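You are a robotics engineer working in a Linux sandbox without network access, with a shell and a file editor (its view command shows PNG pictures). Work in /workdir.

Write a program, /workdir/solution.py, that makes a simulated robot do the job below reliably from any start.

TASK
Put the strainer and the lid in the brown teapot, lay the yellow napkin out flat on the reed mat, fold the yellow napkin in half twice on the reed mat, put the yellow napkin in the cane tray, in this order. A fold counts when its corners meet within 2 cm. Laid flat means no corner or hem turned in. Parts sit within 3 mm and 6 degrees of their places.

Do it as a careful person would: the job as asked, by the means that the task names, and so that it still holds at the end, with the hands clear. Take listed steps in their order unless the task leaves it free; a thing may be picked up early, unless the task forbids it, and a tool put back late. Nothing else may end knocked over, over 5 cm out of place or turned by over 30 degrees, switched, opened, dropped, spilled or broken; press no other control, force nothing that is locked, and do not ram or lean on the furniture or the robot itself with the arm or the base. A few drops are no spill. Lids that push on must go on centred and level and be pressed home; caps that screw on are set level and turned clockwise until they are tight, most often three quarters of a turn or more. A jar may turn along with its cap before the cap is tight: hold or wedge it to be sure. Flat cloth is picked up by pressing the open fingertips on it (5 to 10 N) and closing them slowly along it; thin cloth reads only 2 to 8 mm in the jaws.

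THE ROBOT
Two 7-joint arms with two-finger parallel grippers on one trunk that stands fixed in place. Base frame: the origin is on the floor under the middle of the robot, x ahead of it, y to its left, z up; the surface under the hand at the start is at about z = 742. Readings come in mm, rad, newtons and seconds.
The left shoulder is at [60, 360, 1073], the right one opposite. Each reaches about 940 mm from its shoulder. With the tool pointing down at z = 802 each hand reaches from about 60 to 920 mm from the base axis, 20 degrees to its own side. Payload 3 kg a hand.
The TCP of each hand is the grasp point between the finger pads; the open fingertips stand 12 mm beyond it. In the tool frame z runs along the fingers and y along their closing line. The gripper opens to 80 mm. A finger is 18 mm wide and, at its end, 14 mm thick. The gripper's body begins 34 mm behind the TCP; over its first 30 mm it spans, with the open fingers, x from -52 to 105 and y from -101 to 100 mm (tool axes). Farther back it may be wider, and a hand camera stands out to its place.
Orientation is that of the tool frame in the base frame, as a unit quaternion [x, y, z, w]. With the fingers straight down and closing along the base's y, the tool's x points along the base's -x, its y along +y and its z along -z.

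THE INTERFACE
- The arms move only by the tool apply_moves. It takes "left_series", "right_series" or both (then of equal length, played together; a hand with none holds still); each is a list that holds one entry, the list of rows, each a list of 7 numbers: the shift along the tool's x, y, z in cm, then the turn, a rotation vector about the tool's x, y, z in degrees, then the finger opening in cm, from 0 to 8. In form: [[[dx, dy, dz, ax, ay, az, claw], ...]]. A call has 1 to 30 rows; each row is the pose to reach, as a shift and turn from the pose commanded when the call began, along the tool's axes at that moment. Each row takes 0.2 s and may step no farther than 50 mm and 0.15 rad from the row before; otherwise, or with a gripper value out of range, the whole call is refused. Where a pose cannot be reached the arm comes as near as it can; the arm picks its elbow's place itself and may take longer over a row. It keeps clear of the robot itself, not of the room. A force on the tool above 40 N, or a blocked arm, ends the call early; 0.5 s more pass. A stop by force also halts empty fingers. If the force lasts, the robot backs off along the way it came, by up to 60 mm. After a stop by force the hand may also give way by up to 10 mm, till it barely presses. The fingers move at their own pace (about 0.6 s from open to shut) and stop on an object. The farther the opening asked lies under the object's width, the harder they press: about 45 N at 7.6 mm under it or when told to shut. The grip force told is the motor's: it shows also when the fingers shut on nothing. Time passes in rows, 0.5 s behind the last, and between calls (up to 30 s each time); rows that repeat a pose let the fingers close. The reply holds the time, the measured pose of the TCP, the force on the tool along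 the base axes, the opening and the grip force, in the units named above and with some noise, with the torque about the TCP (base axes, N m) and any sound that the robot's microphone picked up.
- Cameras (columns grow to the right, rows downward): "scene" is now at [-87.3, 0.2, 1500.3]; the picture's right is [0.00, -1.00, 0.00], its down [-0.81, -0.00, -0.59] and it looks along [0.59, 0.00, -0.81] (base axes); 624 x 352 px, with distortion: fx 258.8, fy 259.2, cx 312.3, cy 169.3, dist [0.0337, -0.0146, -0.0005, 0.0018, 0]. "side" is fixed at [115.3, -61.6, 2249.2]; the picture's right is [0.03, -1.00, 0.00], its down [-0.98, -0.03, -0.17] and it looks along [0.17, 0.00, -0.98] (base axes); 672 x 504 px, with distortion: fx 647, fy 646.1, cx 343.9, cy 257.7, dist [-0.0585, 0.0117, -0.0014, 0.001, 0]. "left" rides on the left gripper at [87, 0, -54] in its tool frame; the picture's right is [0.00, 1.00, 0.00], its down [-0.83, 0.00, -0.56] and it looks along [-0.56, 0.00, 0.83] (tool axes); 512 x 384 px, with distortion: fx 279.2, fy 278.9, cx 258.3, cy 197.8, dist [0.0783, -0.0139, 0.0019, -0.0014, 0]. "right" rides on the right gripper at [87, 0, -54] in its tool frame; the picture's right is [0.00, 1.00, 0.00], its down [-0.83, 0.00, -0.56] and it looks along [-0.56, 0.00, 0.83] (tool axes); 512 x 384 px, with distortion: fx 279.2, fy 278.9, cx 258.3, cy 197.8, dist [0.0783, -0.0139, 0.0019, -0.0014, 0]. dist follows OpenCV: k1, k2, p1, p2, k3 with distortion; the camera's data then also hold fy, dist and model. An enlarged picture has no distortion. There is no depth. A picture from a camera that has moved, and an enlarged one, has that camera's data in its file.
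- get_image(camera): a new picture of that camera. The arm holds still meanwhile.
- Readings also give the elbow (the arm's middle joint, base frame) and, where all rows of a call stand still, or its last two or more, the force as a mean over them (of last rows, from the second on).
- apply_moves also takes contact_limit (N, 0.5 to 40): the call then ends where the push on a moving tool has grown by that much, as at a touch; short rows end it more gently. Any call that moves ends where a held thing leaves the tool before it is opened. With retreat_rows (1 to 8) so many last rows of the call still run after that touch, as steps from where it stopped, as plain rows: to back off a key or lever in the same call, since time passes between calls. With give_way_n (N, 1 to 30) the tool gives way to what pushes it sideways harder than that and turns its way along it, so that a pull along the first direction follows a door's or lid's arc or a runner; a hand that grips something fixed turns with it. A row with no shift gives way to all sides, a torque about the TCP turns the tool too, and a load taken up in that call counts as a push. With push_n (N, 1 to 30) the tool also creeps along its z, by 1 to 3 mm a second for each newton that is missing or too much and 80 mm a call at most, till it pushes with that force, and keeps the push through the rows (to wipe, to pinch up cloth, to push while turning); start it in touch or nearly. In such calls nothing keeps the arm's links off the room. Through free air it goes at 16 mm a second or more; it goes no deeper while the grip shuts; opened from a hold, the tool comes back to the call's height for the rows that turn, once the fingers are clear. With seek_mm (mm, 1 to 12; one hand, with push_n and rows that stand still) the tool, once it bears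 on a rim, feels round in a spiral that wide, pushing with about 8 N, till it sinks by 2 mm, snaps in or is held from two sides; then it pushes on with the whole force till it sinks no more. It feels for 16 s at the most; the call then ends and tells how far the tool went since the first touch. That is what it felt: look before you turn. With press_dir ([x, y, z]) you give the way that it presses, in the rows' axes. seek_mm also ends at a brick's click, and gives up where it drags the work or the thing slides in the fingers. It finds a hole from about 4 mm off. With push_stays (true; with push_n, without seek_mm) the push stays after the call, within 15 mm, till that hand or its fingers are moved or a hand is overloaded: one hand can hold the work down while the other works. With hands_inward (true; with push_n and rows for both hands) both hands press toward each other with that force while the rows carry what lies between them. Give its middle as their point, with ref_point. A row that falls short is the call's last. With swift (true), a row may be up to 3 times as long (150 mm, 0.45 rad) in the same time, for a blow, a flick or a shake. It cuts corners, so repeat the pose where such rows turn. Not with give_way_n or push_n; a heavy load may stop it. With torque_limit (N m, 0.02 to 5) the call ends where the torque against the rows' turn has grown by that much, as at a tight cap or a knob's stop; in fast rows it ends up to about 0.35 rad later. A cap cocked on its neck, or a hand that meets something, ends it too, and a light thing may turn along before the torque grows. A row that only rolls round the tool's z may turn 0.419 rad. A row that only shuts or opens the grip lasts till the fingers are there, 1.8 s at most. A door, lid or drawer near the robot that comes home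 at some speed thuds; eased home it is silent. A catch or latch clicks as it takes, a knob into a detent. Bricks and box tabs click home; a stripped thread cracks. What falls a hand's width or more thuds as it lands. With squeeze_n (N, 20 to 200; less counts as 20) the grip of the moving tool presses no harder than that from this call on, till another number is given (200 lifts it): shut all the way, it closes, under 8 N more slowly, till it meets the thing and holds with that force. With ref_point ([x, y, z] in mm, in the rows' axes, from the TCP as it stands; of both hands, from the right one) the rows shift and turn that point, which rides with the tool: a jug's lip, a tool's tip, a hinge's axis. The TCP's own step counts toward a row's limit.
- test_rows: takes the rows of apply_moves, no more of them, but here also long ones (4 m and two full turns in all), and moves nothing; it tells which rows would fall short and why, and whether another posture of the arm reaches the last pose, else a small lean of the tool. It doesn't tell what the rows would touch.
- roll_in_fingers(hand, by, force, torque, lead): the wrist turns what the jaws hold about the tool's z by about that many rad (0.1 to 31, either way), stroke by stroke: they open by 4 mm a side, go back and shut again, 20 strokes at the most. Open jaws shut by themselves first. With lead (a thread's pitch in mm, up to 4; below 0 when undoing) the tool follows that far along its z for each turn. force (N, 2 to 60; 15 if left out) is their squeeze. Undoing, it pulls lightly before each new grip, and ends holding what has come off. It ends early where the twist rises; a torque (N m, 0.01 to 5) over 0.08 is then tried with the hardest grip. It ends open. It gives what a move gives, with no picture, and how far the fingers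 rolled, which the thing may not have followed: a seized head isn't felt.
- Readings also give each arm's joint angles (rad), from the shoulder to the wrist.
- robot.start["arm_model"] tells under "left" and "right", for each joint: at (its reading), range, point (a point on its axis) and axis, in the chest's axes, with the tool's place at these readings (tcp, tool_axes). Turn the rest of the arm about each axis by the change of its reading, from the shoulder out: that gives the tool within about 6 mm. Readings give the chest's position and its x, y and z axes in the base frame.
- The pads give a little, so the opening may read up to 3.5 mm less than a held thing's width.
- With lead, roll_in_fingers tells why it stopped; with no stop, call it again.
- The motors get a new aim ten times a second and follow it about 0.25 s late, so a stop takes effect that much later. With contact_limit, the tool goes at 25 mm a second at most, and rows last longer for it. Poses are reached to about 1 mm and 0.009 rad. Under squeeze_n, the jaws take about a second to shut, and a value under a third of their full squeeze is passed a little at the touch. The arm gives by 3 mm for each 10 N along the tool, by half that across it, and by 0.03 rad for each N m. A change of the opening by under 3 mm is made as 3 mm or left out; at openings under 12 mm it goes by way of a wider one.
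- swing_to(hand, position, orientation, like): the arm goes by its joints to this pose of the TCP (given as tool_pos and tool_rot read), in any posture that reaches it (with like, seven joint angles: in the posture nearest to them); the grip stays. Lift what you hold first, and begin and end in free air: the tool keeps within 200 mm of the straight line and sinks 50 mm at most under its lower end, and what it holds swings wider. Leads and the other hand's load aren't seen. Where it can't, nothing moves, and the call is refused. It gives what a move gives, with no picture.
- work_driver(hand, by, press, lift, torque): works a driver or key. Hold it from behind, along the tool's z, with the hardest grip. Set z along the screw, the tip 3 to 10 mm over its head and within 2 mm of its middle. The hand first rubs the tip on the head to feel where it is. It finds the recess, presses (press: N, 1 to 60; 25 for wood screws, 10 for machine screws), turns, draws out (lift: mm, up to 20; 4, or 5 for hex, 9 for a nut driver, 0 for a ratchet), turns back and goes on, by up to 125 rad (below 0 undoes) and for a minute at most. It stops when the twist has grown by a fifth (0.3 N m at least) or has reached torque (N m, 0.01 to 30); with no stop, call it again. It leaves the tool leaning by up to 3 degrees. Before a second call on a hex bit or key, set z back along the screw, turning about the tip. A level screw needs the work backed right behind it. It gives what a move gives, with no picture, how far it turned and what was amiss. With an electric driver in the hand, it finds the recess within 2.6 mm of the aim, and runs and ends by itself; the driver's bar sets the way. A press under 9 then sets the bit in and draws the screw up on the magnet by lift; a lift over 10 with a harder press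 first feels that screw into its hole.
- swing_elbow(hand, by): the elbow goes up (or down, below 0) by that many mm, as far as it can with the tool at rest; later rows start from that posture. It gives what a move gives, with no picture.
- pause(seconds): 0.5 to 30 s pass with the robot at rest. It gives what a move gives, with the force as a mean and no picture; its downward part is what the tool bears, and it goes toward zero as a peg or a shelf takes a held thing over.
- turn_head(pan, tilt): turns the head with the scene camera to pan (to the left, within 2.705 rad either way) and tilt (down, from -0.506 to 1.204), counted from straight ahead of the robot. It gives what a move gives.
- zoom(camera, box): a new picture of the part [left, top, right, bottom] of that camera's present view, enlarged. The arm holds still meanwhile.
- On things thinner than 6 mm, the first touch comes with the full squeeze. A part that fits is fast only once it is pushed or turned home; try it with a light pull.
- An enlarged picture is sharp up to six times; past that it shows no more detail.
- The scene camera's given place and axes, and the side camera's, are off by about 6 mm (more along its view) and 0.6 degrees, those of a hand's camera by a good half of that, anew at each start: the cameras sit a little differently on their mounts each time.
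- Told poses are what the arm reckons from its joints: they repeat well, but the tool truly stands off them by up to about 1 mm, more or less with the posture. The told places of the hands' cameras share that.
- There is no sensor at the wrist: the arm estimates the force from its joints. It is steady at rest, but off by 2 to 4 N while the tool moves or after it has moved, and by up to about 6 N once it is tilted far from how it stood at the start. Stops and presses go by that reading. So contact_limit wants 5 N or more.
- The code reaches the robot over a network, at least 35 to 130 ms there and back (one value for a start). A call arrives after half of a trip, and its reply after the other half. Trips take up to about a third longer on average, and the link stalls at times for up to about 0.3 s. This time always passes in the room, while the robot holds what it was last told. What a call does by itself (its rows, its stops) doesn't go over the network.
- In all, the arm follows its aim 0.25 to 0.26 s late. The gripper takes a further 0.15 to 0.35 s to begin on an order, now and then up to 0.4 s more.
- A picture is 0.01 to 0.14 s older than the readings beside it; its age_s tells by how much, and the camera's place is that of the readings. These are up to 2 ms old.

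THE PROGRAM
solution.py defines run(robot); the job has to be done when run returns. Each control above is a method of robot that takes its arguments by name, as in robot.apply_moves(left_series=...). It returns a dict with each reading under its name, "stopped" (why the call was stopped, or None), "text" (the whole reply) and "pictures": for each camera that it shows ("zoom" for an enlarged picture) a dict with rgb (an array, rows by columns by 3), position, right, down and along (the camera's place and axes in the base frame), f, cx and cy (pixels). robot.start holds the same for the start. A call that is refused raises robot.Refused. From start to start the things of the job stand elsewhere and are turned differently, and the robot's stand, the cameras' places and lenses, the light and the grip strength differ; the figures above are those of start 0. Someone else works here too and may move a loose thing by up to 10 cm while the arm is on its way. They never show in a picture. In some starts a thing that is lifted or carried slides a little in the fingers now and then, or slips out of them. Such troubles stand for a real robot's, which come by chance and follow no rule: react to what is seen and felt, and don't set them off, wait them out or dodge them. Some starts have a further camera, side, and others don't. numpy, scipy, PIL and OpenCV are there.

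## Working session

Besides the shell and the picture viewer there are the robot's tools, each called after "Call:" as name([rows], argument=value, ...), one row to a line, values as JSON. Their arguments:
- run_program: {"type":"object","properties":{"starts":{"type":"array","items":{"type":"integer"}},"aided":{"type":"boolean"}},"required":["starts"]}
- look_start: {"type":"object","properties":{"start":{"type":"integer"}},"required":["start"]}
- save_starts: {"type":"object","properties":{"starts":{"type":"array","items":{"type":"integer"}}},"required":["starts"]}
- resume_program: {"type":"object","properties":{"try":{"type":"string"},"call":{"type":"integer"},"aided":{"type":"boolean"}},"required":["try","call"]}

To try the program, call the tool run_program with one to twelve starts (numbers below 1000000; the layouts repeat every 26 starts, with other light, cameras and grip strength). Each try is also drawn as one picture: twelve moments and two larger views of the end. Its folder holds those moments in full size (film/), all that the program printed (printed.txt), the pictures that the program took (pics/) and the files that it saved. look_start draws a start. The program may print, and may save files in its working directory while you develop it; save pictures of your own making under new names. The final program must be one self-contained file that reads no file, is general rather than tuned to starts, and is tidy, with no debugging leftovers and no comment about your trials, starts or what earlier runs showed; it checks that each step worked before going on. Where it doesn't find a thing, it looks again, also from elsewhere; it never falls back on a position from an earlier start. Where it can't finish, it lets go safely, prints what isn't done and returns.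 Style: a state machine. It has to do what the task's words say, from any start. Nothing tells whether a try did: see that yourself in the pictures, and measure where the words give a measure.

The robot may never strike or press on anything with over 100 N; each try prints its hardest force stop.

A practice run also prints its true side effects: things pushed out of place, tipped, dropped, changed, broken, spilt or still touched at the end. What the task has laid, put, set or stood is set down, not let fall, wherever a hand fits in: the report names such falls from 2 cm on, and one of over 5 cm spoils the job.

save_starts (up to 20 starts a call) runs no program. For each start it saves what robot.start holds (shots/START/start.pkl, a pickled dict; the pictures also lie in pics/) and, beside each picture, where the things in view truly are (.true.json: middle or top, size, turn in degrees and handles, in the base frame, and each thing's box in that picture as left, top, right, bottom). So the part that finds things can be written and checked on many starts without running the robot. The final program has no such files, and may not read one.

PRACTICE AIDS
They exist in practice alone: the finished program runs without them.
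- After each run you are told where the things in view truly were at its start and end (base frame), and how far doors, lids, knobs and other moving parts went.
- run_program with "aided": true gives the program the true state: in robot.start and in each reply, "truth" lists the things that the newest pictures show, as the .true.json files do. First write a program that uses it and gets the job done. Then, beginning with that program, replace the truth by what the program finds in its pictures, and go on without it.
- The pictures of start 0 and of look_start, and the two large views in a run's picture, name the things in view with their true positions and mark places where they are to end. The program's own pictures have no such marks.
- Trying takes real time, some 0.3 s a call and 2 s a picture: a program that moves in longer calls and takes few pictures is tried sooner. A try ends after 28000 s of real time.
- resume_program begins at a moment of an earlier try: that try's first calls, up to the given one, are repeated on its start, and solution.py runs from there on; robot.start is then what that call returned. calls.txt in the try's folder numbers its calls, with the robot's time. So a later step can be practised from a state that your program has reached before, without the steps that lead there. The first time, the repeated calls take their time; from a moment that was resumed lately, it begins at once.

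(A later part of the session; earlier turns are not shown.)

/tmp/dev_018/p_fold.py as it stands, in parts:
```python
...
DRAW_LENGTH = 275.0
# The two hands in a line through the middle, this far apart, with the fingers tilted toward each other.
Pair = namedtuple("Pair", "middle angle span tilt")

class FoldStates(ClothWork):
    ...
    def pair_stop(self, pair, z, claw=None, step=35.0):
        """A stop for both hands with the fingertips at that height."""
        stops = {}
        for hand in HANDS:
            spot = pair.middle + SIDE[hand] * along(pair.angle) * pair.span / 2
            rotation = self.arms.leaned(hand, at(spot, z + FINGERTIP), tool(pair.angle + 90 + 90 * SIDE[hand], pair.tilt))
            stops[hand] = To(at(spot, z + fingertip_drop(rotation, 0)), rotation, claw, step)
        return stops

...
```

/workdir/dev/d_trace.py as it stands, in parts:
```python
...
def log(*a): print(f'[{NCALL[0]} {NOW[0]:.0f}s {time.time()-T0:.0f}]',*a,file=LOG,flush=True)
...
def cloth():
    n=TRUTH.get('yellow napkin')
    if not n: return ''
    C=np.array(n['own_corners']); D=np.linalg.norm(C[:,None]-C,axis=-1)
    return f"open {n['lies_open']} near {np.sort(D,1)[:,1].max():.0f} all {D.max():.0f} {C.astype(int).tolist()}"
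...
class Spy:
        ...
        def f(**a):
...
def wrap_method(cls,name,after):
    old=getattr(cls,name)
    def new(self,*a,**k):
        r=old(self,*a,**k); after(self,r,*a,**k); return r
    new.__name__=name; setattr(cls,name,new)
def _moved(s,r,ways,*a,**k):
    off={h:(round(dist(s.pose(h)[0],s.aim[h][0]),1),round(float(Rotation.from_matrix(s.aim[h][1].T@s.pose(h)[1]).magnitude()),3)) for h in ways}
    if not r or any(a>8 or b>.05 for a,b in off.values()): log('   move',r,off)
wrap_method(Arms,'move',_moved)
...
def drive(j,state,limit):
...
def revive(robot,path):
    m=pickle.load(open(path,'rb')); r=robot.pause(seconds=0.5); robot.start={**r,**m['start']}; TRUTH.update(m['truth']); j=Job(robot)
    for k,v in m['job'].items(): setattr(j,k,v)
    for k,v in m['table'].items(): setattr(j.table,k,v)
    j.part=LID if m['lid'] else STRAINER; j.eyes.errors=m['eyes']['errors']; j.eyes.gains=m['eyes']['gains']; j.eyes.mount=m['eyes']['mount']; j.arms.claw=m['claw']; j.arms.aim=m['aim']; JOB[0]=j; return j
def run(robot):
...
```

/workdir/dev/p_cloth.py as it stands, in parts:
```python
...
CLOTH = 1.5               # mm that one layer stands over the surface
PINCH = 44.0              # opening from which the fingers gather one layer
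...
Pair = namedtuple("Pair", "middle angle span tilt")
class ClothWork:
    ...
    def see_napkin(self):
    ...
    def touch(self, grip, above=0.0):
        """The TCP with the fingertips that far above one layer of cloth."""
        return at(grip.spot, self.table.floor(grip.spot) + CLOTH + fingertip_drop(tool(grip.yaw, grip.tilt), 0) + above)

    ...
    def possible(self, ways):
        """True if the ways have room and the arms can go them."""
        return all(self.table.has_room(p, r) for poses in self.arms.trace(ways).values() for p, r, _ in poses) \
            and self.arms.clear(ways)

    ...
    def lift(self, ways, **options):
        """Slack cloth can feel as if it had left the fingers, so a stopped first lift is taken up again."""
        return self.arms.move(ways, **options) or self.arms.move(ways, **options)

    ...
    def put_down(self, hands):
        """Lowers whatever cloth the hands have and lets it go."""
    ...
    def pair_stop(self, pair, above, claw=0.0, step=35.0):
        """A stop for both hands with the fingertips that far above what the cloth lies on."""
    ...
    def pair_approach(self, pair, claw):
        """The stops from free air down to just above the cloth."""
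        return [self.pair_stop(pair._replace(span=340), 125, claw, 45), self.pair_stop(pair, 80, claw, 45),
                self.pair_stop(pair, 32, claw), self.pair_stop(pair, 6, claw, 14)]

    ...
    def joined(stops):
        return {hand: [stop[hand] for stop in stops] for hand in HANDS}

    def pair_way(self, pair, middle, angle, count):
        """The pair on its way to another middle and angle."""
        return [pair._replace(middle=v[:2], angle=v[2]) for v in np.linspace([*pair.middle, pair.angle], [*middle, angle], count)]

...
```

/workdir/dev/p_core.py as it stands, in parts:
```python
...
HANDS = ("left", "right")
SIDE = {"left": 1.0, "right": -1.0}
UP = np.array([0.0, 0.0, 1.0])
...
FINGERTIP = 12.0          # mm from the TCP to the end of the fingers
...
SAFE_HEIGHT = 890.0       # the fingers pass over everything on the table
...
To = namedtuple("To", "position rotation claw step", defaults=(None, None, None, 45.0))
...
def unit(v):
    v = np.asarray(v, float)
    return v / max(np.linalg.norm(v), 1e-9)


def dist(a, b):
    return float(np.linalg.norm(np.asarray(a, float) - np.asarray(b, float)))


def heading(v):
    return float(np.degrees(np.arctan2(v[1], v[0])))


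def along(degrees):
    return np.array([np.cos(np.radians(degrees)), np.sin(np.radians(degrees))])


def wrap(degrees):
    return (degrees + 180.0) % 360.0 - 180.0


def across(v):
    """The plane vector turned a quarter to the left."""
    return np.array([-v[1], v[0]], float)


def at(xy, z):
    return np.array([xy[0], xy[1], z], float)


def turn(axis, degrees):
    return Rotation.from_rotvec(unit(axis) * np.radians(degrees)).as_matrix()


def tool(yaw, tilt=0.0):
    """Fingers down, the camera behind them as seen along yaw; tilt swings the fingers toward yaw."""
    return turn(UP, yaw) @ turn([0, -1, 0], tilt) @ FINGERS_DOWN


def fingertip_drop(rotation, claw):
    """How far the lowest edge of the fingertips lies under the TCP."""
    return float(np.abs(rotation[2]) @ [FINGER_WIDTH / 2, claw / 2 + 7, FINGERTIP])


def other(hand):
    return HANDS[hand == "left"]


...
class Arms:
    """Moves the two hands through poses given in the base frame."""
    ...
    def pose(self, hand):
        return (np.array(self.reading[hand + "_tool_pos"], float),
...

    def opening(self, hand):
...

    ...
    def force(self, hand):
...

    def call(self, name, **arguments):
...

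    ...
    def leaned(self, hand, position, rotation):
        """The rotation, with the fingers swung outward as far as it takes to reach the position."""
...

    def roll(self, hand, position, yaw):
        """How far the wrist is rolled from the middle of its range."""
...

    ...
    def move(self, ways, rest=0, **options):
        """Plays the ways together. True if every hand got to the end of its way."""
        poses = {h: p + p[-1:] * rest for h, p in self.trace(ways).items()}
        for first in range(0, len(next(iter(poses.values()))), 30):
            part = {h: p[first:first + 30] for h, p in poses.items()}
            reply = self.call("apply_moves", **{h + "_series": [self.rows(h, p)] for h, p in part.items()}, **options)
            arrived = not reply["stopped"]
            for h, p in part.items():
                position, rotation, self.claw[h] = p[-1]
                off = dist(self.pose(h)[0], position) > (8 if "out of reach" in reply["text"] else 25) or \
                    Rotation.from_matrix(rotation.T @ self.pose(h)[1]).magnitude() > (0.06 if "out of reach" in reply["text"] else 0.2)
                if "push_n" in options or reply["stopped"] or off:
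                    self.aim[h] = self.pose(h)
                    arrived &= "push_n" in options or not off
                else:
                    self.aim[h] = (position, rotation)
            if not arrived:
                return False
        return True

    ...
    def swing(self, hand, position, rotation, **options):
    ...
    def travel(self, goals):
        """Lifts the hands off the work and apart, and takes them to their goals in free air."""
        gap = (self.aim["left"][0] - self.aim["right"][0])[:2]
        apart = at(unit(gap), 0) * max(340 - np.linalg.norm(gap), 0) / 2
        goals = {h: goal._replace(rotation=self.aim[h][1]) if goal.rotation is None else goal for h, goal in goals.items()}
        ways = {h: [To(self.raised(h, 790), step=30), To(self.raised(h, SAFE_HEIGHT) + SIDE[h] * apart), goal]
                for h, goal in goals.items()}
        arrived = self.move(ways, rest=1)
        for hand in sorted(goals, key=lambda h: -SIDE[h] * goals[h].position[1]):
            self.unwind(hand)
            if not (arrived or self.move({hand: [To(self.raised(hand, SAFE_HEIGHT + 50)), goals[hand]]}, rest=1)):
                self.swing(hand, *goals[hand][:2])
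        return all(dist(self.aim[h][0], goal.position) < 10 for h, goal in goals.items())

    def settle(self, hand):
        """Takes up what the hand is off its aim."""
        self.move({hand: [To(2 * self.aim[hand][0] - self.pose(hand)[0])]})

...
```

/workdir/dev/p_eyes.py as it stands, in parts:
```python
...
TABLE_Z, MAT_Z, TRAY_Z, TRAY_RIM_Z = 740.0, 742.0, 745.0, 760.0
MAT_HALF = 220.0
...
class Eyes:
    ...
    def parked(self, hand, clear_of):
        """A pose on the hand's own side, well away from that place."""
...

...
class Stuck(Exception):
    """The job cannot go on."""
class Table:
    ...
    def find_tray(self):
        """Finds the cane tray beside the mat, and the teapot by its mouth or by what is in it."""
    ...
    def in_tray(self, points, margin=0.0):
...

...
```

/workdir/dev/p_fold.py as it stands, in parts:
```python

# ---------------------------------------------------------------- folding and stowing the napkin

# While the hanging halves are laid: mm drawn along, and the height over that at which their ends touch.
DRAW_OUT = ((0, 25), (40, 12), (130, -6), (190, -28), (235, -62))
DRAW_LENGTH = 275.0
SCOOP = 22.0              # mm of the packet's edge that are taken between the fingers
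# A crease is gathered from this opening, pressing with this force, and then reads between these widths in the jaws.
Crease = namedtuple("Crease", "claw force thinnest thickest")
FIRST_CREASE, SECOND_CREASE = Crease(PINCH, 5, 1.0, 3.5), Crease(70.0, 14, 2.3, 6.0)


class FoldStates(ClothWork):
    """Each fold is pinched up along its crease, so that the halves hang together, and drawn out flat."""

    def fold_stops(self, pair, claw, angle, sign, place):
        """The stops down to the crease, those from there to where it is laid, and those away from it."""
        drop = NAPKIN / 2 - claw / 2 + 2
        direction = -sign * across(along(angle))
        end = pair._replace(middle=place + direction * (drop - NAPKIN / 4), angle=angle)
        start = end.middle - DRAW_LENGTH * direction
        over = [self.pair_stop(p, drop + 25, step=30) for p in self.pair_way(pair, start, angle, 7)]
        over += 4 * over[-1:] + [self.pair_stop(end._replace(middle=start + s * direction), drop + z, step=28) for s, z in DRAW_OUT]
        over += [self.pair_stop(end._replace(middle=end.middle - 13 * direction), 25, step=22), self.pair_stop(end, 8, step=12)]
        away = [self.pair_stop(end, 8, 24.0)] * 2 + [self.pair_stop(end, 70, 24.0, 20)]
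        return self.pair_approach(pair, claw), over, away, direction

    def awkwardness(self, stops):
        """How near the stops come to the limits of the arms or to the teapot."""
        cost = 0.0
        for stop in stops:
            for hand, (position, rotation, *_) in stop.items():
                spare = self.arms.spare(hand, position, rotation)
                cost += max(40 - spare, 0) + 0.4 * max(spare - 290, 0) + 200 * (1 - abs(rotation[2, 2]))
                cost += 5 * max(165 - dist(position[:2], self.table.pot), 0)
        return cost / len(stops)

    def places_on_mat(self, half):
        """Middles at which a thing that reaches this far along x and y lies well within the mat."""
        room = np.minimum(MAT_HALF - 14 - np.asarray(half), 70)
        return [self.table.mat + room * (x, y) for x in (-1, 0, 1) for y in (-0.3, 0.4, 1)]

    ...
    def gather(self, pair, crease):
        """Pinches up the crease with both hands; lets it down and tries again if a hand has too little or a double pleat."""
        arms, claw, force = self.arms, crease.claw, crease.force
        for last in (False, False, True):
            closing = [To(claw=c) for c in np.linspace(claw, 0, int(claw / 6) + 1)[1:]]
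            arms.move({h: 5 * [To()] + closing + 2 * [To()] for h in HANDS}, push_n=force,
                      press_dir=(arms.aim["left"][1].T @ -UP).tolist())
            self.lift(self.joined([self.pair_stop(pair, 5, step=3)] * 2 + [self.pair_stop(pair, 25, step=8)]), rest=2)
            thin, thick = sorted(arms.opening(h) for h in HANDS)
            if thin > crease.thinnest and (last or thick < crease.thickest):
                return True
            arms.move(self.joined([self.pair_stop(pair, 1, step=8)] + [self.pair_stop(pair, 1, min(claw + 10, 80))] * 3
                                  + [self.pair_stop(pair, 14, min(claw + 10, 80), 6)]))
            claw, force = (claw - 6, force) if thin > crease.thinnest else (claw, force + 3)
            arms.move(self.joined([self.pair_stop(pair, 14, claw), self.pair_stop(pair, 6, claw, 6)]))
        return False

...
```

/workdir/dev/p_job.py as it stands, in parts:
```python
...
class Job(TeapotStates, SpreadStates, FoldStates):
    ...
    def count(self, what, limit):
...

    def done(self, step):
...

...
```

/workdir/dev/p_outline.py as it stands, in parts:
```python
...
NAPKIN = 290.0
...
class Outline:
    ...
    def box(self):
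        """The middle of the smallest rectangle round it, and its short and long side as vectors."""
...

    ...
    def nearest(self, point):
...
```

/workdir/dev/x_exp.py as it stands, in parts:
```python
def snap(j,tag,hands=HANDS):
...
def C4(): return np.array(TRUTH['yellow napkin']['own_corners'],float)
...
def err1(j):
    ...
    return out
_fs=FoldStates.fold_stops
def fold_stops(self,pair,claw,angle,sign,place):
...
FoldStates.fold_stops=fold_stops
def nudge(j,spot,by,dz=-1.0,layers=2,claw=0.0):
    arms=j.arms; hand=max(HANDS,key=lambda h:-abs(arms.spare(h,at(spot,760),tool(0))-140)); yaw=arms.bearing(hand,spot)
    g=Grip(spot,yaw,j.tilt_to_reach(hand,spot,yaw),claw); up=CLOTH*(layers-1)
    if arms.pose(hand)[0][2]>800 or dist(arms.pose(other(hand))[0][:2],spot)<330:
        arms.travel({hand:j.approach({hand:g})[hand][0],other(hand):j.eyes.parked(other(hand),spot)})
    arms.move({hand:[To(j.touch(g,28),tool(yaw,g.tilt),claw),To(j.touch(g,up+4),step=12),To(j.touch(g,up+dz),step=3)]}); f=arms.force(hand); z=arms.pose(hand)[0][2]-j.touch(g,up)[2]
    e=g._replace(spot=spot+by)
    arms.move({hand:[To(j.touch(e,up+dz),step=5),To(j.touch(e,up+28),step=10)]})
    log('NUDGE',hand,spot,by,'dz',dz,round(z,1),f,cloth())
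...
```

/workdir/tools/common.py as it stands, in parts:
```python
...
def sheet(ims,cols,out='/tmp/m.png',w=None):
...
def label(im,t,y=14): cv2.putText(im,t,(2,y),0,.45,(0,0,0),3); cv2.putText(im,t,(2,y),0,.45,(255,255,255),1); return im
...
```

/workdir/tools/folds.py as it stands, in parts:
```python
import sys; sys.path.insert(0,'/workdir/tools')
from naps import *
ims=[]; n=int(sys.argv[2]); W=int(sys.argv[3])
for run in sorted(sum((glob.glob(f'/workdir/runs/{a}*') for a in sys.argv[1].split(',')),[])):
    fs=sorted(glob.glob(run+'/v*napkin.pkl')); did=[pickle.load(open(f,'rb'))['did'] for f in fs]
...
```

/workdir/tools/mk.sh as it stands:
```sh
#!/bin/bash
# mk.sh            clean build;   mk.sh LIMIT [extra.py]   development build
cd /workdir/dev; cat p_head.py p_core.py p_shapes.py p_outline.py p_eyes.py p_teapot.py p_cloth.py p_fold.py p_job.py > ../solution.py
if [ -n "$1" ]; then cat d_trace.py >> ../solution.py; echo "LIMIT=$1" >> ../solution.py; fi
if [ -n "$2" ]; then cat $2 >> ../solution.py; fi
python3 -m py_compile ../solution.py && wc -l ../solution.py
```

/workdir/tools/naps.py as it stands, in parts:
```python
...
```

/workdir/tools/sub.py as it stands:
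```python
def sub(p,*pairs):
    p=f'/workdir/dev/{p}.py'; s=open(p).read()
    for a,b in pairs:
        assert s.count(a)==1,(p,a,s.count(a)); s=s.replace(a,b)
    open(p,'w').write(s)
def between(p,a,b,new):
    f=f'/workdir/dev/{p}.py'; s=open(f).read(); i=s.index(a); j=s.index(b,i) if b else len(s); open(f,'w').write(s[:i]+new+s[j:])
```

```bash
cd /workdir; sed -n 183,186p runs/022*/calls.txt; grep -n '^18[0-9]' runs/022*/calls.txt; python3 - <<'E'
import sys; sys.path.insert(0,'tools')
from sub import *
sub('p_core',("""                off = dist(self.pose(h)[0], position) > (8 if "out of reach" in reply["text"] else 25) or \\
                    Rotation.from_matrix(rotation.T @ self.pose(h)[1]).magnitude() > (0.06 if "out of reach" in reply["text"] else 0.2)
""","""                off = dist(self.pose(h)[0], position) > 12 or \\
                    Rotation.from_matrix(rotation.T @ self.pose(h)[1]).magnitude() > 0.06
"""),
("""                self.swing(hand, *goals[hand][:2])
""","""                self.swing(hand, *goals[hand][:2])
        self.take_stock(goals)
"""),
("""    def settle(self, hand):""",'''    def take_stock(self, hands):
        """Pressing shifts the commanded pose by an untold amount; at rest in free air it is the measured one."""
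        self.aim.update({hand: self.pose(hand) for hand in hands})

    def settle(self, hand):'''))
sub('p_fold',("""            thin, thick = sorted(""","""            arms.take_stock(HANDS)
            thin, thick = sorted("""))
s=open('dev/d_trace.py').read()
s=s.replace("any(a>8 or b>.05","any(a>3.5 and s.pose(h)[0][2]>775 or b>.03").replace("for a,b in off.values())","for h,(a,b) in off.items())")
s=s.replace("j.arms.claw=m['claw']; j.arms.aim=m['aim'];","")
open('dev/d_trace.py','w').write(s)
E
cat >> dev/x_lab.py <<'E'
def gather2(j,pair,claw,force,tag,slow=6):
    arms=j.arms; closing=[To(claw=c) for c in np.linspace(claw,0,int(claw/slow)+1)[1:]]; before=C4()
    opt=dict(push_n=force,press_dir=(arms.aim["left"][1].T@-UP).tolist())
    if not arms.move({h:3*[To()]+closing+2*[To()] for h in HANDS},**opt): arms.move({h:[To(claw=0.)]+3*[To()] for h in HANDS},**opt)
    log('drawn',np.linalg.norm((C4()-before)[:,:2],axis=1)); snap(j,tag+'shut')
    j.lift(j.joined([j.pair_stop(pair,8,step=3)]*2+[j.pair_stop(pair,45,step=8)]),rest=2); arms.take_stock(HANDS); snap(j,tag+'up')
def halfpair(j,inset=20,tilt=18):
    middle,short,_=j.napkin.box(); return Pair(middle,heading(short)%180,np.linalg.norm(short)-2*inset,tilt)
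def after1(robot):
    j=revive(Spy(robot),'/workdir/runs/018_start9/memo0171_look_at_smoothing.pkl'); j.cures=np.zeros(8,int)
    j.crease_side=along(55.); j.top=[0,3]; j.folds=1; j.napkin_at=np.array([608.,-8]); STATE[0]='fold_again'; return j
E
cat dev/x_lab.py > dev/x_exp.py; cat >> dev/x_exp.py <<'E'
def run(robot):
    j=after1(robot); d=j.crease_side; mid=np.array([560.,-80])
    def spot(k,deep): c=C4()[k,:2]; return c+deep*d+22*across(d)*np.sign((mid-c)@across(d))
    j.arms.call('get_image',camera='left'); log('ERR',err1(j))
    for dz in (2,1,0,-1):
        nudge(j,spot(3,25),8*across(d),dz); log('ERR side8',err1(j))
    j.napkin=j.see_napkin(); pair=halfpair(j); log(pair)
    j.arms.move(j.joined(j.pair_approach(pair,44.))); snap(j,'pre')
    gather2(j,pair,44.,12,'a')
E
tools/mk.sh 2000 x_exp.py
```

```text
183 373.3 s zoom
184 377.4 s apply_moves
185 379.4 s apply_moves
186 381.3 s apply_moves
180:180 367.0 s apply_moves
181:181 369.0 s apply_moves
182:182 373.2 s apply_moves
183:183 373.3 s zoom
184:184 377.4 s apply_moves
185:185 379.4 s apply_moves
186:186 381.3 s apply_moves
187:187 383.1 s apply_moves
188:188 385.4 s apply_moves
189:189 389.3 s apply_moves
1633 ../solution.py
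```

Call:
resume_program(try="022_start9", call=183, aided=true)

```text
start 9: the program ran to its end; ended at 414 s after 23 calls; force stops 0; side effects: tray napkin is still touched; picture: runs/023_start9/film.png
truly, at the start (base frame, mm): teapot strainer middle [791.0, 246.0, 768.0], turned -126.0 degrees; brown teapot lid middle [676.0, 387.0, 756.0], turned 84.0 degrees; yellow napkin middle [511.0, 308.0, 761.0], its own corners [[429.0, 308.0, 741.0], [483.0, 249.0, 741.0], [607.0, 260.0, 757.0], [477.0, 340.0, 777.0]], 23% lying open; reed mat top [565.0, -70.0, 742.0], turned 0.0 degrees; tea tray top [547.0, -420.0, 745.0], turned -90.0 degrees
truly, at the end (base frame, mm): teapot strainer middle [670.0, -423.0, 808.0], turned -125.0 degrees; brown teapot lid middle [669.0, -424.0, 846.0], turned 84.0 degrees; yellow napkin middle [590.0, -17.0, 755.0], its own corners [[648.0, -147.0, 743.0], [647.0, -142.0, 743.0], [445.0, 2.0, 743.0], [453.0, -6.0, 746.0]], 42% lying open; reed mat top [565.0, -70.0, 742.0], turned 0.0 degrees; tea tray top [547.0, -420.0, 745.0], turned -90.0 degrees; cane tray middle [547.0, -420.0, 751.0], turned -90.0 degrees; brown teapot middle [670.0, -420.0, 785.0], turned -90.0 degrees
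```

```bash
cd /workdir; grep -E '^\[' runs/023*/log.txt | cut -c1-260; cat > tools/snaps.py <<'E'
import sys; sys.path.insert(0,'/workdir/tools')
from common import *
fs=sorted(sum((glob.glob(f'/workdir/runs/{a}') for a in sys.argv[1].split(',')),[]))
cols=int(sys.argv[2]); w=int(sys.argv[3]) if len(sys.argv)>3 else 380
sheet([label(cv2.resize(cv2.imread(f),(w,w*3//4),interpolation=cv2.INTER_AREA),f.split('start')[1].replace('.png','')) for f in fs],cols)
E
python3 tools/snaps.py '023*/s0*.png' 2 512
```

```text
[2 374s 153] ERR [(0, 1, array([  4.8, -10.7])), (3, 2, array([  2. , -11.1]))]
[5 382s 166] NUDGE right [476.4   7.9] [-6.6  4.6] dz 2 1.4 [-2.1 -0.6  0.3] open 0.5 near 12 all 297 [[675, -168, 743], [669, -158, 743], [436, 8, 743], [444, 0, 745]]
[5 382s 166] ERR side8 [(0, 1, array([  4.8, -10.7])), (3, 2, array([  2. , -11.1]))]
[7 385s 173] NUDGE right [476.4   7.9] [-6.6  4.6] dz 1 0.3 [-1.4  0.   0.3] open 0.5 near 12 all 297 [[675, -168, 743], [669, -158, 743], [436, 8, 743], [443, 1, 745]]
[7 385s 173] ERR side8 [(0, 1, array([  4.8, -10.7])), (3, 2, array([ 1.7, -9.7]))]
[9 388s 184] NUDGE right [475.4   8.9] [-6.6  4.6] dz 0 -0.1 [-1.6 -0.2 -0.8] open 0.5 near 12 all 300 [[675, -168, 743], [668, -158, 743], [433, 10, 743], [439, 3, 745]]
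[9 388s 184] ERR side8 [(0, 1, array([  4.2, -11.5])), (3, 2, array([ 2.3, -8.9]))]
[11 391s 196] NUDGE right [471.4  10.9] [-6.6  4.6] dz -1 -0.6 [-1.5  0.7  2.5] open 0.5 near 11 all 300 [[669, -167, 743], [662, -158, 743], [429, 13, 743], [435, 6, 745]]
[11 391s 196] ERR side8 [(0, 1, array([  3.4, -10.9])), (3, 2, array([ 2.3, -8.9]))]
[13 395s 205] NAPKIN after  area 52 box [151.6 302.7] flaws  open 0.5 near 11 all 300 [[669, -167, 743], [662, -158, 743], [429, 13, 743], [435, 6, 745]]
[13 395s 205] Pair(middle=array([590.2, -20.7]), angle=53.45047365502616, span=np.float64(111.61980795377764), tilt=18)
[16 401s 217] SNAP pre L[623.1  22.9 762.9] F[-0.7  1.9  0.6] o43.9 g0.1 R[557.7 -65.7 761.5] F[-2.2 -1.1  0.7] o43.9 g0.0 open 0.5 near 11 all 300 [[669, -167, 743], [662, -158, 743], [429, 13, 743], [435, 6, 745]]
[17 404s 234]    STOP stopped in row 9 (right hand): the held thing left the tool; the commanded pose is now the [6.5, 2.4]
[17 404s 234]    moved {'push_n': 12} L[624.7  22.2 758. ] F[-2.3 -0.6  0.4] o6.5 R[559.5 -65.4 758.9] F[-0.1 -1.9  2.8] o2.4
[17 404s 234]    move False {'left': (0.0, 0.0), 'right': (0.0, 0.0)}
[18 411s 258]    moved {'push_n': 12} L[625.5  22.1 757.4] F[-4.7  1.4 11.8] o2.0 R[559.5 -65.  758.2] F[-1.5 -2.1 12.1] o2.4
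[18 411s 258] drawn [14.1 12.7 15.8 16.6]
[20 411s 261] SNAP ashut L[625.5  22.1 757.4] F[-4.7  1.4 11.8] o2.0 g23.6 R[559.5 -65.  758.2] F[-1.5 -2.1 12.1] o2.4 g10.2 open 0.45 near 10 all 270 [[659, -157, 743], [653, -149, 743], [442, 4, 743], [449, -3, 745]]
[21 414s 272]    move True {'left': (6.4, 0.006), 'right': (4.4, 0.003)}
[21 414s 272]    lift True [(2.0, 23.4), (2.4, 9.8)] open 0.42 near 12 all 252 [[648, -147, 743], [647, -142, 743], [445, 2, 743], [453, -6, 746]]
[23 414s 275] SNAP aup L[623.3  23.8 794.8] F[-1.4 -2.3 -2.2] o2.0 g23.4 R[556.2 -65.3 796.9] F[ 0.6  0.1 -0.7] o2.4 g9.8 open 0.42 near 12 all 252 [[648, -147, 743], [647, -142, 743], [445, 2, 743], [453, -6, 746]]
```

View /tmp/m.png

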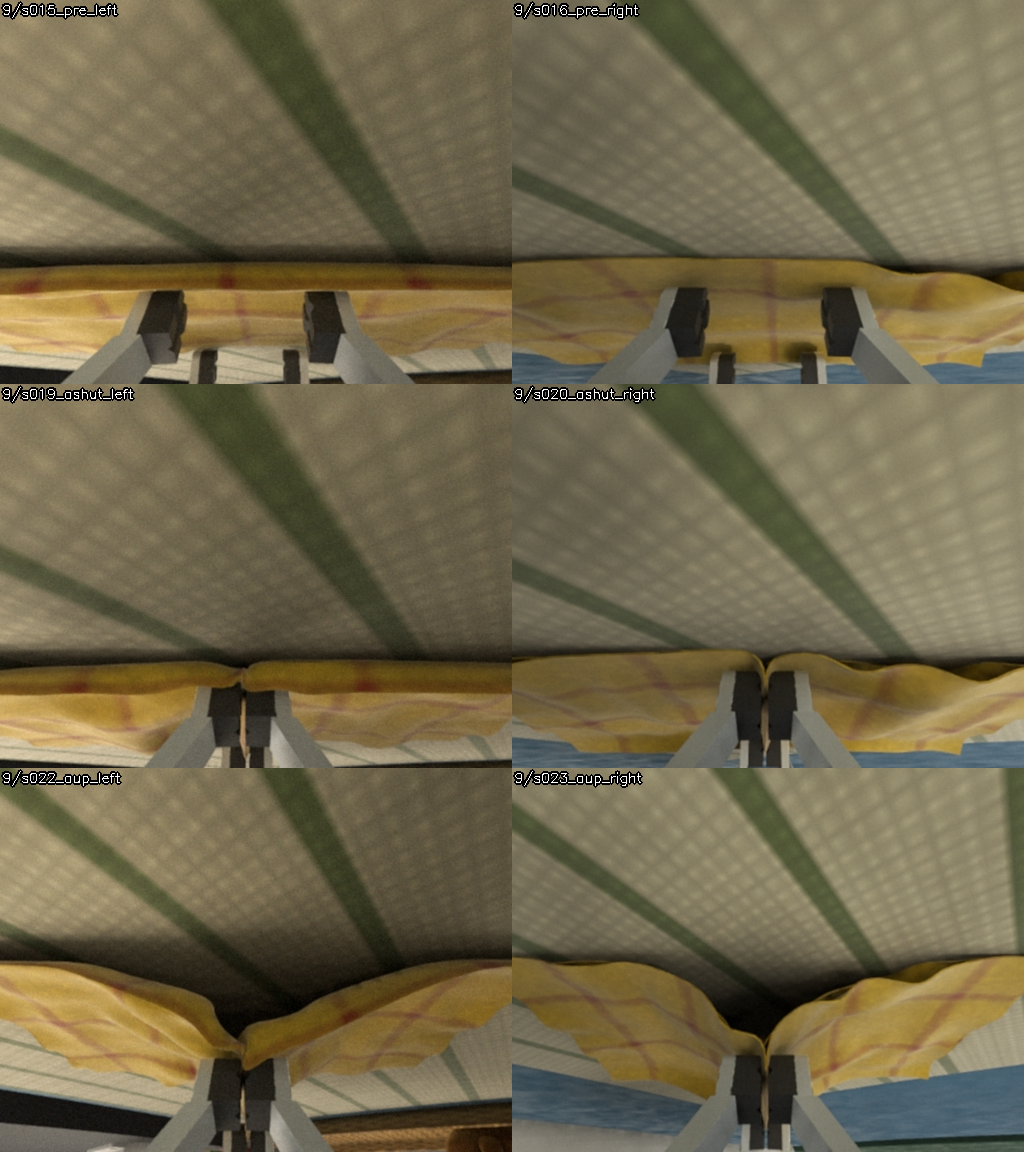

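```bash
cd /workdir; cp -r dev /tmp/dev_020; python3 - <<'E'
import sys; sys.path.insert(0,'tools')
from sub import *
sub('p_core',("""                if "push_n" in options or reply["stopped"] or off:
                    self.aim[h] = self.pose(h)
                    arrived &= "push_n" in options or not off
                else:
                    self.aim[h] = (position, rotation)
""","""                self.aim[h] = self.pose(h) if reply["stopped"] or off else (position, rotation)
                arrived &= not off
"""),
("""        self.take_stock(goals)
""","""        self.aim.update({hand: self.pose(hand) for hand in goals})
"""),
('''    def take_stock(self, hands):
        """Pressing shifts the commanded pose by an untold amount; at rest in free air it is the measured one."""
        self.aim.update({hand: self.pose(hand) for hand in hands})

''',''))
sub('p_cloth',("""# The two hands in a line through the middle, this far apart, with the fingers tilted toward each other.
Pair = namedtuple("Pair", "middle angle span tilt")""","""# The hands on both sides of the middle, with the fingers tilted toward each other and the left ahead by skew.
Pair = namedtuple("Pair", "middle angle span tilt skew", defaults=(0.0,))"""),
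("spot = pair.middle + SIDE[hand] * along(pair.angle) * pair.span / 2","spot = pair.middle + SIDE[hand] * (along(pair.angle) * pair.span + along(pair.angle - 90) * pair.skew) / 2"))
open('dev/p_fold.py','w').write('''

# ---------------------------------------------------------------- folding and stowing the napkin

# While the hanging halves are laid: mm drawn along, and the height over that at which their ends touch.
DRAW_OUT = ((0, 25), (40, 12), (130, -6), (190, -28), (235, -62))
DRAW_LENGTH = 275.0
FIRM = 4.5                # mm that the fingertips are aimed under the cloth, so that both bear on it
SCOOP = 22.0              # mm of the packet's edge that are taken between the fingers


class FoldStates(ClothWork):
    """Each fold is pinched up along its crease, so that the halves hang together, and drawn out flat."""

    def crease(self, quad, inset, tilt):
        """The hands at the middles of the quad's right side (its first) and left side (its third)."""
        forward = unit(quad[1] - quad[0] + quad[2] - quad[3])
        leftward = across(forward)
        left, right = (middle + ((self.napkin.nearest(middle) - middle) @ leftward - sign * inset) * leftward
                       for middle, sign in ((quad[2:].mean(0), 1), (quad[:2].mean(0), -1)))
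        return Pair((left + right) / 2, heading(leftward), (left - right) @ leftward, tilt, (left - right) @ forward)

    def fold_stops(self, pair, angle, sign, place):
        """The stops down to the crease, those from there to where it is laid, and those away from it."""
        drop = NAPKIN / 2 - PINCH / 2 + 2
        direction, square = -sign * across(along(angle)), pair._replace(skew=0.0)
        end = square._replace(middle=place + direction * (drop - NAPKIN / 4), angle=angle)
        start = end.middle - DRAW_LENGTH * direction
        over = [self.pair_stop(p, drop + 25, step=30) for p in self.pair_way(square, start, angle, 7)]
        over += 4 * over[-1:] + [self.pair_stop(end._replace(middle=start + s * direction), drop + z, step=28) for s, z in DRAW_OUT]
        over += [self.pair_stop(end._replace(middle=end.middle - 13 * direction), 25, step=22), self.pair_stop(end, 8, step=12)]
        away = [self.pair_stop(end, 8, 24.0)] * 2 + [self.pair_stop(end, 70, 24.0, 20)]
        return self.pair_approach(pair, PINCH), over, away, direction

    def awkwardness(self, stops):
        """How near the stops come to the limits of the arms or to the teapot."""
        cost = 0.0
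        for stop in stops:
            for hand, (position, rotation, *_) in stop.items():
                spare = self.arms.spare(hand, position, rotation)
                cost += max(40 - spare, 0) + 0.4 * max(spare - 290, 0) + 200 * (1 - abs(rotation[2, 2]))
                cost += 5 * max(165 - dist(position[:2], self.table.pot), 0)
        return cost / len(stops)

    def places_on_mat(self, half):
        """Middles at which a thing that reaches this far along x and y lies well within the mat."""
        room = np.minimum(MAT_HALF - 14 - np.asarray(half), 70)
        return [self.table.mat + room * (x, y) for x in (-1, 0, 1) for y in (-0.3, 0.4, 1)]

    def fold(self, options):
        """Folds by the first of the options that the arms can do. True once the fold is laid."""
        arms = self.arms
        for pair, angle, sign, place in options:
            down, over, away, direction = self.fold_stops(pair, angle, sign, place)
            if self.possible(self.joined(down + over + away)):
                break
        else:
            raise Stuck("the arms cannot reach to fold the napkin")
        if not (arms.move(self.joined(down)) and self.gather(pair) and arms.move(self.joined(over))):
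            self.put_down(HANDS)
            return False
        arms.move(self.joined(away))
        self.napkin_at, self.crease_side = place, direction
        self.folds += 1
        return True

    def gather(self, pair):
        """Pinches up the crease with both hands, pulling the cloth square meanwhile. True if both have a pleat."""
        arms, depth, square = self.arms, CLOTH * 2 ** self.folds - FIRM, pair._replace(skew=0.0)
        claw = PINCH
        for _ in range(3):
            closing = [self.pair_stop(pair._replace(skew=pair.skew * share), depth, claw * share, 2.5)
                       for share in (1, *np.linspace(1, 0, int(claw / 6) + 1), 0, 0)]
            arms.move(self.joined(closing))
            self.lift(self.joined([self.pair_stop(square, 5, step=3)] * 2 + [self.pair_stop(square, 25, step=8)]), rest=2)
            thin, thick = sorted(arms.opening(h) for h in HANDS)
            if thin < 1 or thick < 4.5:
                break
            pair, claw = square, 20.0
            arms.move(self.joined([self.pair_stop(square, 5, step=8), self.pair_stop(square, depth, step=3)]
                                  + [self.pair_stop(square, depth, claw)] * 2))
        return thin > 1

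    def fold_once(self):
        """The first crease is laid slantwise, so that the arms have room side by side at the second."""
        self.count("folding the napkin", 10)
        pair, self.folds = self.crease(self.quad, 23, 0), 0
        options = [(pair, angle, sign, place) for angle in (35, 145) for sign in (1, -1) for place in self.places_on_mat((162, 144))]
        options.sort(key=lambda o: self.awkwardness(self.fold_stops(*o)[1][4:])
                     + self.awkwardness([self.pair_stop(Pair(o[3], (o[1] + 90) % 180, 106, 18), 0)]))
        return self.check_fold if self.fold(options[:12]) else self.spread

    def fold_again(self):
        self.count("folding the napkin", 10)
        quad = self.napkin.quad()
        quad = max((np.roll(quad, k, 0) for k in range(4)), key=lambda q: q[1, 0] - q[0, 0] if dist(q[0], q[1]) > 220 else -np.inf)
        pairs = [self.crease(quad, 20, tilt) for tilt in (18, 26)]
        options = [(pair, laid, sign, place) for pair in pairs
                   for laid in (90, pair.angle) for sign in (1, -1) for place in self.places_on_mat((80, 80))]
        options.sort(key=lambda o: self.awkwardness(self.fold_stops(*o)[1][4:]) + 30 * (o[1] != 90))
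        self.fold(options[:6] + [o for o in options[6:] if o[0].tilt > 18][:10])
        return self.check_fold

    def lies_folded(self, napkin):
        """True if the outline is the rectangle that the folds so far should leave."""
        _, short, long = napkin.box()
        size = np.linalg.norm([short, long], axis=1)
        return bool((np.abs(size - (NAPKIN / 2, NAPKIN / self.folds)) < 19).all()) and napkin.area > 0.85 * size.prod()

    def check_fold(self):
        self.napkin = self.see_napkin()
        if not self.lies_folded(self.napkin):
            return self.start_over
        if self.folds == 1:
            return self.fold_again
        self.done("fold the napkin in half twice")
        self.table.find_tray()
        return self.stow

    def start_over(self):
        self.count("folding the napkin afresh", 3)
        self.held, self.stalls, self.widest = [], 0, 0.0
        self.tries["smoothing the napkin"] = 0
        return self.spread

    def stow(self):
        """Takes the packet by its last crease and tows it, its open end trailing, over the rim into the tray."""
        self.count("stowing the napkin", 6)
        arms, table, hand = self.arms, self.table, "right"
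        middle, *sides = self.napkin.box()
        side = max(sides, key=lambda s: abs(unit(s) @ self.crease_side))
        outward, direction = unit(side) * np.sign(side @ self.crease_side), along(table.tray_yaw - 90)
        edge = self.napkin.nearest(middle + outward * np.linalg.norm(side) / 2)
        end = table.tray - 50 * along(table.tray_yaw) + (NAPKIN / 4 - SCOOP + 8) * direction
        swing = wrap(heading(direction) - heading(outward))
        yaw = min((heading(outward) + 90, heading(outward) - 90),
                  key=lambda y: max(abs(arms.roll(hand, edge, y)), abs(arms.roll(hand, end, y + swing))))
        if not self.scoop(hand, edge, outward, yaw):
            return self.check_fold
        knots = np.array([edge - SCOOP * outward, edge + 10 * outward + 30 * direction, end - 290 * direction, end - 230 * direction])
        way = []
        for share in np.linspace(0, 1, 9)[1:]:
            point = at(np.array([1, 3, 3, 1]) * share ** np.arange(4) * (1 - share) ** np.arange(3, -1, -1) @ knots, MAT_Z + FINGERTIP + 40)
            way.append(To(point, arms.leaned(hand, point, tool(yaw + swing * min(1.4 * share, 1))), step=20))
        way += [To(at(end - s * direction, z + FINGERTIP), step=step) for s, z, step in (
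            (170, MAT_Z + 62, 20), (90, MAT_Z + 62, 20), (15, TRAY_Z + 28, 18), (0, TRAY_Z + 9, 8))]
        if not arms.move({hand: way}):
            self.put_down([hand])
            return self.check_fold
        arms.move({hand: [To(claw=24.0), To(), To(at(end, TRAY_Z + 50), step=10), To(at(end, SAFE_HEIGHT), step=25)]})
        self.napkin_at = end - 48 * direction
        return self.check_stowed

    def scoop(self, hand, edge, outward, yaw):
        """One finger pins the packet down while the other sweeps its folded edge up against it."""
        arms, claw = self.arms, 2 * SCOOP
        rotation = turn(at(across(outward), 0), 4) @ arms.leaned(hand, at(edge, 760), tool(yaw))
        z = MAT_Z + fingertip_drop(rotation, claw) - 2
        arms.travel({hand: To(at(edge, SAFE_HEIGHT), rotation, claw), other(hand): self.eyes.parked(other(hand), edge)})
        arms.move({hand: [To(at(edge, z + 30)), To(at(edge, z + 10), step=12), To(at(edge, z), step=3)]
                   + [To(at(edge - (SCOOP - c / 2) * outward, z), claw=c) for c in np.linspace(claw, 0, 8)[1:]] + 2 * [To()]})
        self.lift({hand: [To(at(edge - SCOOP * outward, z + 30), step=10)]}, rest=1)
        if arms.opening(hand) > 1:
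            return True
        self.put_down([hand])
        return False

    def check_stowed(self):
        napkin = self.see_napkin()
        if not (self.lies_folded(napkin) and self.table.in_tray(napkin.edge, 3).all()):
            return self.start_over
        self.done("put the napkin in the tray")
        return None
''')
s=open('dev/d_trace.py').read()
s=s.replace("MEMO=(","""wrap_method(FoldStates,'crease',lambda s,r,*a: log('   crease',r))
_mv=Arms.move
def _move(s,ways,*a,**k):
    r=_mv(s,ways,*a,**k)
    if STATE[0] in('fold_once','fold_again','stow') and s.pose(next(iter(ways)))[0][2]<830: log('     at',*[f"{h[0].upper()}{s.pose(h)[0]} F{s.force(h)[2]} o{s.opening(h)}" for h in ways],cloth())
    return r
Arms.move=_move
MEMO=(""")
open('dev/d_trace.py','w').write(s)
s=open('dev/x_lab.py').read()
a=s.index('_fs=FoldStates'); b=s.index('def nudge'); open('dev/x_lab.py','w').write(s[:a]+s[b:])
E
cat dev/x_lab.py > dev/x_exp.py; cat >> dev/x_exp.py <<'E'
def run(robot):
    j=revive(Spy(robot),'/workdir/runs/018_start9/memo0171_look_at_smoothing.pkl'); j.cures=np.zeros(8,int); HOOK['until']='start_over'
    j.napkin=j.see_napkin(); j.quad=j.napkin.square()[0]
    drive(j,j.fold_once,1e4)
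E
tools/mk.sh 2000 x_exp.py
```

```text
1627 ../solution.py
```

Call:
resume_program(try="018_start9", call=171, aided=true)

```text
start 9: the program ran to its end; ended at 433 s after 33 calls; force stops 0; side effects: none; picture: runs/024_start9/film.png
truly, at the start (base frame, mm): teapot strainer middle [791.0, 246.0, 768.0], turned -126.0 degrees; brown teapot lid middle [676.0, 387.0, 756.0], turned 84.0 degrees; yellow napkin middle [511.0, 308.0, 761.0], its own corners [[429.0, 308.0, 741.0], [483.0, 249.0, 741.0], [607.0, 260.0, 757.0], [477.0, 340.0, 777.0]], 23% lying open; reed mat top [565.0, -70.0, 742.0], turned 0.0 degrees; tea tray top [547.0, -420.0, 745.0], turned -90.0 degrees
truly, at the end (base frame, mm): teapot strainer middle [670.0, -423.0, 808.0], turned -125.0 degrees; brown teapot lid middle [669.0, -424.0, 846.0], turned 84.0 degrees; yellow napkin middle [606.0, -13.0, 746.0], its own corners [[686.0, -146.0, 743.0], [683.0, -138.0, 743.0], [453.0, 0.0, 743.0], [460.0, -12.0, 743.0]], 46% lying open; reed mat top [565.0, -70.0, 742.0], turned 0.0 degrees; tea tray top [547.0, -420.0, 745.0], turned -90.0 degrees; brown teapot middle [670.0, -420.0, 785.0], turned -90.0 degrees; cane tray middle [547.0, -420.0, 751.0], turned -90.0 degrees
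steps 2 t 432.9
```

```bash
cd /workdir; grep -E '^\[' runs/024*/log.txt | cut -c1-260; python3 tools/naps.py '024*'
```

```text
[3 340s 22] NAPKIN after  area 100 box [297.  301.8] flaws [-0.4 -8.4 -0.2  0.  -0.5 -4.6 -0.2 -9.1] open 0.96 near 290 all 420 [[419, -174, 743], [712, -153, 746], [705, 134, 747], [415, 116, 743]]
[3 340s 22] STATE fold_once
[3 340s 22]    crease Pair(middle=array([562.3, -20.8]), angle=93.63884277391001, span=np.float64(243.35330033826082), tilt=0, skew=np.float64(15.254504260105847))
[5 345s 30]      at L[563.7 100.4 759.6] F-0.2 o43.9 R[ 564.4 -141.5  759.8] F1.3 o43.5 open 0.96 near 290 all 420 [[419, -174, 743], [712, -153, 746], [705, 134, 747], [415, 116, 743]]
[6 349s 43]      at L[556.8  99.4 755. ] F9.3 o4.1 R[ 572.2 -141.   755.6] F11.3 o4.4 open 0.86 near 258 all 397 [[445, -180, 743], [701, -152, 745], [682, 138, 747], [428, 113, 743]]
[7 351s 53]      at L[556.   99.7 778.9] F-3.0 o1.7 R[ 572.1 -141.5  778.7] F0.3 o2.0 open 0.86 near 259 all 396 [[444, -178, 743], [701, -151, 745], [684, 137, 747], [426, 112, 743]]
[7 351s 53]    lift True [(1.7, 25.2), (2.0, 3.7)] open 0.86 near 259 all 396 [[444, -178, 743], [701, -151, 745], [684, 137, 747], [426, 112, 743]]
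[9 360s 95]      at L[540.4 104.8 761.3] F-0.3 o2.0 R[740.2 -34.5 762. ] F-0.1 o2.0 open 0.48 near 13 all 300 [[686, -160, 743], [680, -151, 743], [444, 17, 743], [450, 5, 744]]
[10 362s 102]      at L[539.9 105.4 822.8] F-2.5 o23.8 R[740.6 -34.7 823.5] F-1.6 o24.1 open 0.5 near 13 all 300 [[686, -160, 743], [680, -151, 743], [444, 17, 743], [449, 5, 743]]
[10 362s 102]    fold True [608.3  -7.6] [0.6 0.8]
[10 362s 102] STATE check_fold
[12 367s 108] NAPKIN after fold_once area 52 box [152.2 300.2] flaws  open 0.5 near 13 all 300 [[686, -160, 743], [680, -151, 743], [444, 17, 743], [449, 5, 743]]
[12 367s 108] STATE fold_again
[12 367s 108]    crease Pair(middle=array([603.5, -17.1]), angle=54.52702651571906, span=np.float64(104.7875334151723), tilt=18, skew=np.float64(2.6264574741564184))
[12 367s 108]    crease Pair(middle=array([603.5, -17.1]), angle=54.52702651571906, span=np.float64(104.7875334151723), tilt=26, skew=np.float64(2.6264574741564184))
[14 374s 119]      at L[635.5  24.4 762.1] F0.0 o43.9 R[571.4 -59.6 759.5] F0.0 o43.9 open 0.5 near 13 all 299 [[686, -160, 743], [680, -151, 743], [444, 16, 743], [450, 4, 744]]
[15 384s 156]      at L[635.1  24.5 757.8] F4.4 o2.4 R[574.1 -59.4 758.2] F10.9 o8.8 open 0.43 near 14 all 264 [[676, -147, 743], [670, -139, 743], [459, 4, 743], [465, -9, 744]]
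[16 386s 167]      at L[634.8  24.9 781.3] F-2.8 o2.4 R[572.9 -60.4 778.5] F1.0 o8.5 open 0.43 near 15 all 260 [[677, -141, 743], [670, -134, 743], [459, 1, 743], [466, -12, 743]]
[16 386s 167]    lift True [(2.4, 24.9), (8.5, 19.7)] open 0.43 near 15 all 260 [[677, -141, 743], [670, -134, 743], [459, 1, 743], [466, -12, 743]]
[17 388s 178]      at L[635.5  25.6 757.6] F5.0 o20.1 R[574.5 -60.9 758. ] F12.1 o20.1 open 0.45 near 15 all 272 [[683, -149, 743], [677, -140, 743], [454, -3, 743], [461, -16, 743]]
[18 392s 190]      at L[635.5  26.1 757.6] F4.5 o2.4 R[574.2 -60.2 758.1] F13.7 o8.8 open 0.44 near 14 all 266 [[682, -143, 743], [676, -135, 743], [458, 0, 743], [464, -13, 743]]
[19 394s 203]      at L[635.   25.2 782.1] F-2.0 o2.4 R[572.6 -60.8 778.7] F-0.5 o8.5 open 0.43 near 14 all 261 [[679, -140, 743], [674, -132, 743], [459, 0, 743], [465, -13, 743]]
[19 394s 203]    lift True [(2.4, 26.1), (8.5, 24.4)] open 0.43 near 14 all 261 [[679, -140, 743], [674, -132, 743], [459, 0, 743], [465, -13, 743]]
[20 397s 214]      at L[635.3  24.8 757.4] F5.9 o19.0 R[574.7 -60.5 758.1] F13.1 o19.0 open 0.45 near 15 all 277 [[688, -146, 743], [682, -138, 743], [453, 0, 743], [461, -13, 743]]
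[21 400s 228]      at L[635.2  24.8 757.5] F3.3 o2.4 R[573.6 -59.6 758.1] F13.3 o8.8 open 0.44 near 15 all 269 [[683, -143, 743], [679, -135, 743], [457, 2, 743], [464, -11, 743]]
[22 403s 238]      at L[634.9  25.2 781.4] F-3.4 o2.4 R[572.8 -60.8 778.2] F0.5 o8.8 open 0.43 near 14 all 261 [[680, -138, 743], [676, -131, 743], [459, 1, 743], [465, -12, 743]]
[22 403s 238]    lift True [(2.4, 24.8), (8.8, 22.5)] open 0.43 near 14 all 261 [[680, -138, 743], [676, -131, 743], [459, 1, 743], [465, -12, 743]]
[23 405s 247]      at L[635.8  25.  757.8] F4.2 o20.1 R[574.9 -60.7 758. ] F12.2 o19.4 open 0.46 near 15 all 275 [[686, -146, 743], [683, -138, 743], [453, 0, 743], [460, -13, 743]]
[25 413s 257]      at L[442.3  53.  764. ] F0.4 o0.0 R[441.3 -53.  761.6] F-1.0 o0.0 open 0.46 near 14 all 275 [[686, -146, 743], [683, -138, 743], [453, 0, 743], [460, -12, 743]]
[26 415s 259]    move True {'left': (1.2, 0.006), 'right': (3.7, 0.007)}
[26 415s 259]      at L[443.   53.2 826.4] F-2.4 o24.1 R[440.8 -52.8 822.8] F-0.4 o24.1 open 0.46 near 14 all 275 [[686, -146, 743], [683, -138, 743], [453, 0, 743], [460, -12, 743]]
[26 415s 259]    fold True [494.3   0.4] [-1.  0.]
[26 415s 259] STATE check_fold
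[28 423s 266]    SWING right True
[29 427s 270]    SWING left True
[32 429s 273] NAPKIN after fold_again area 48 box [152.4 281.2] flaws  open 0.46 near 14 all 275 [[686, -146, 743], [683, -138, 743], [453, 0, 743], [460, -12, 743]]
[33 433s 277] END 2 open 0.46 near 14 all 275 [[686, -146, 743], [683, -138, 743], [453, 0, 743], [460, -12, 743]]
```

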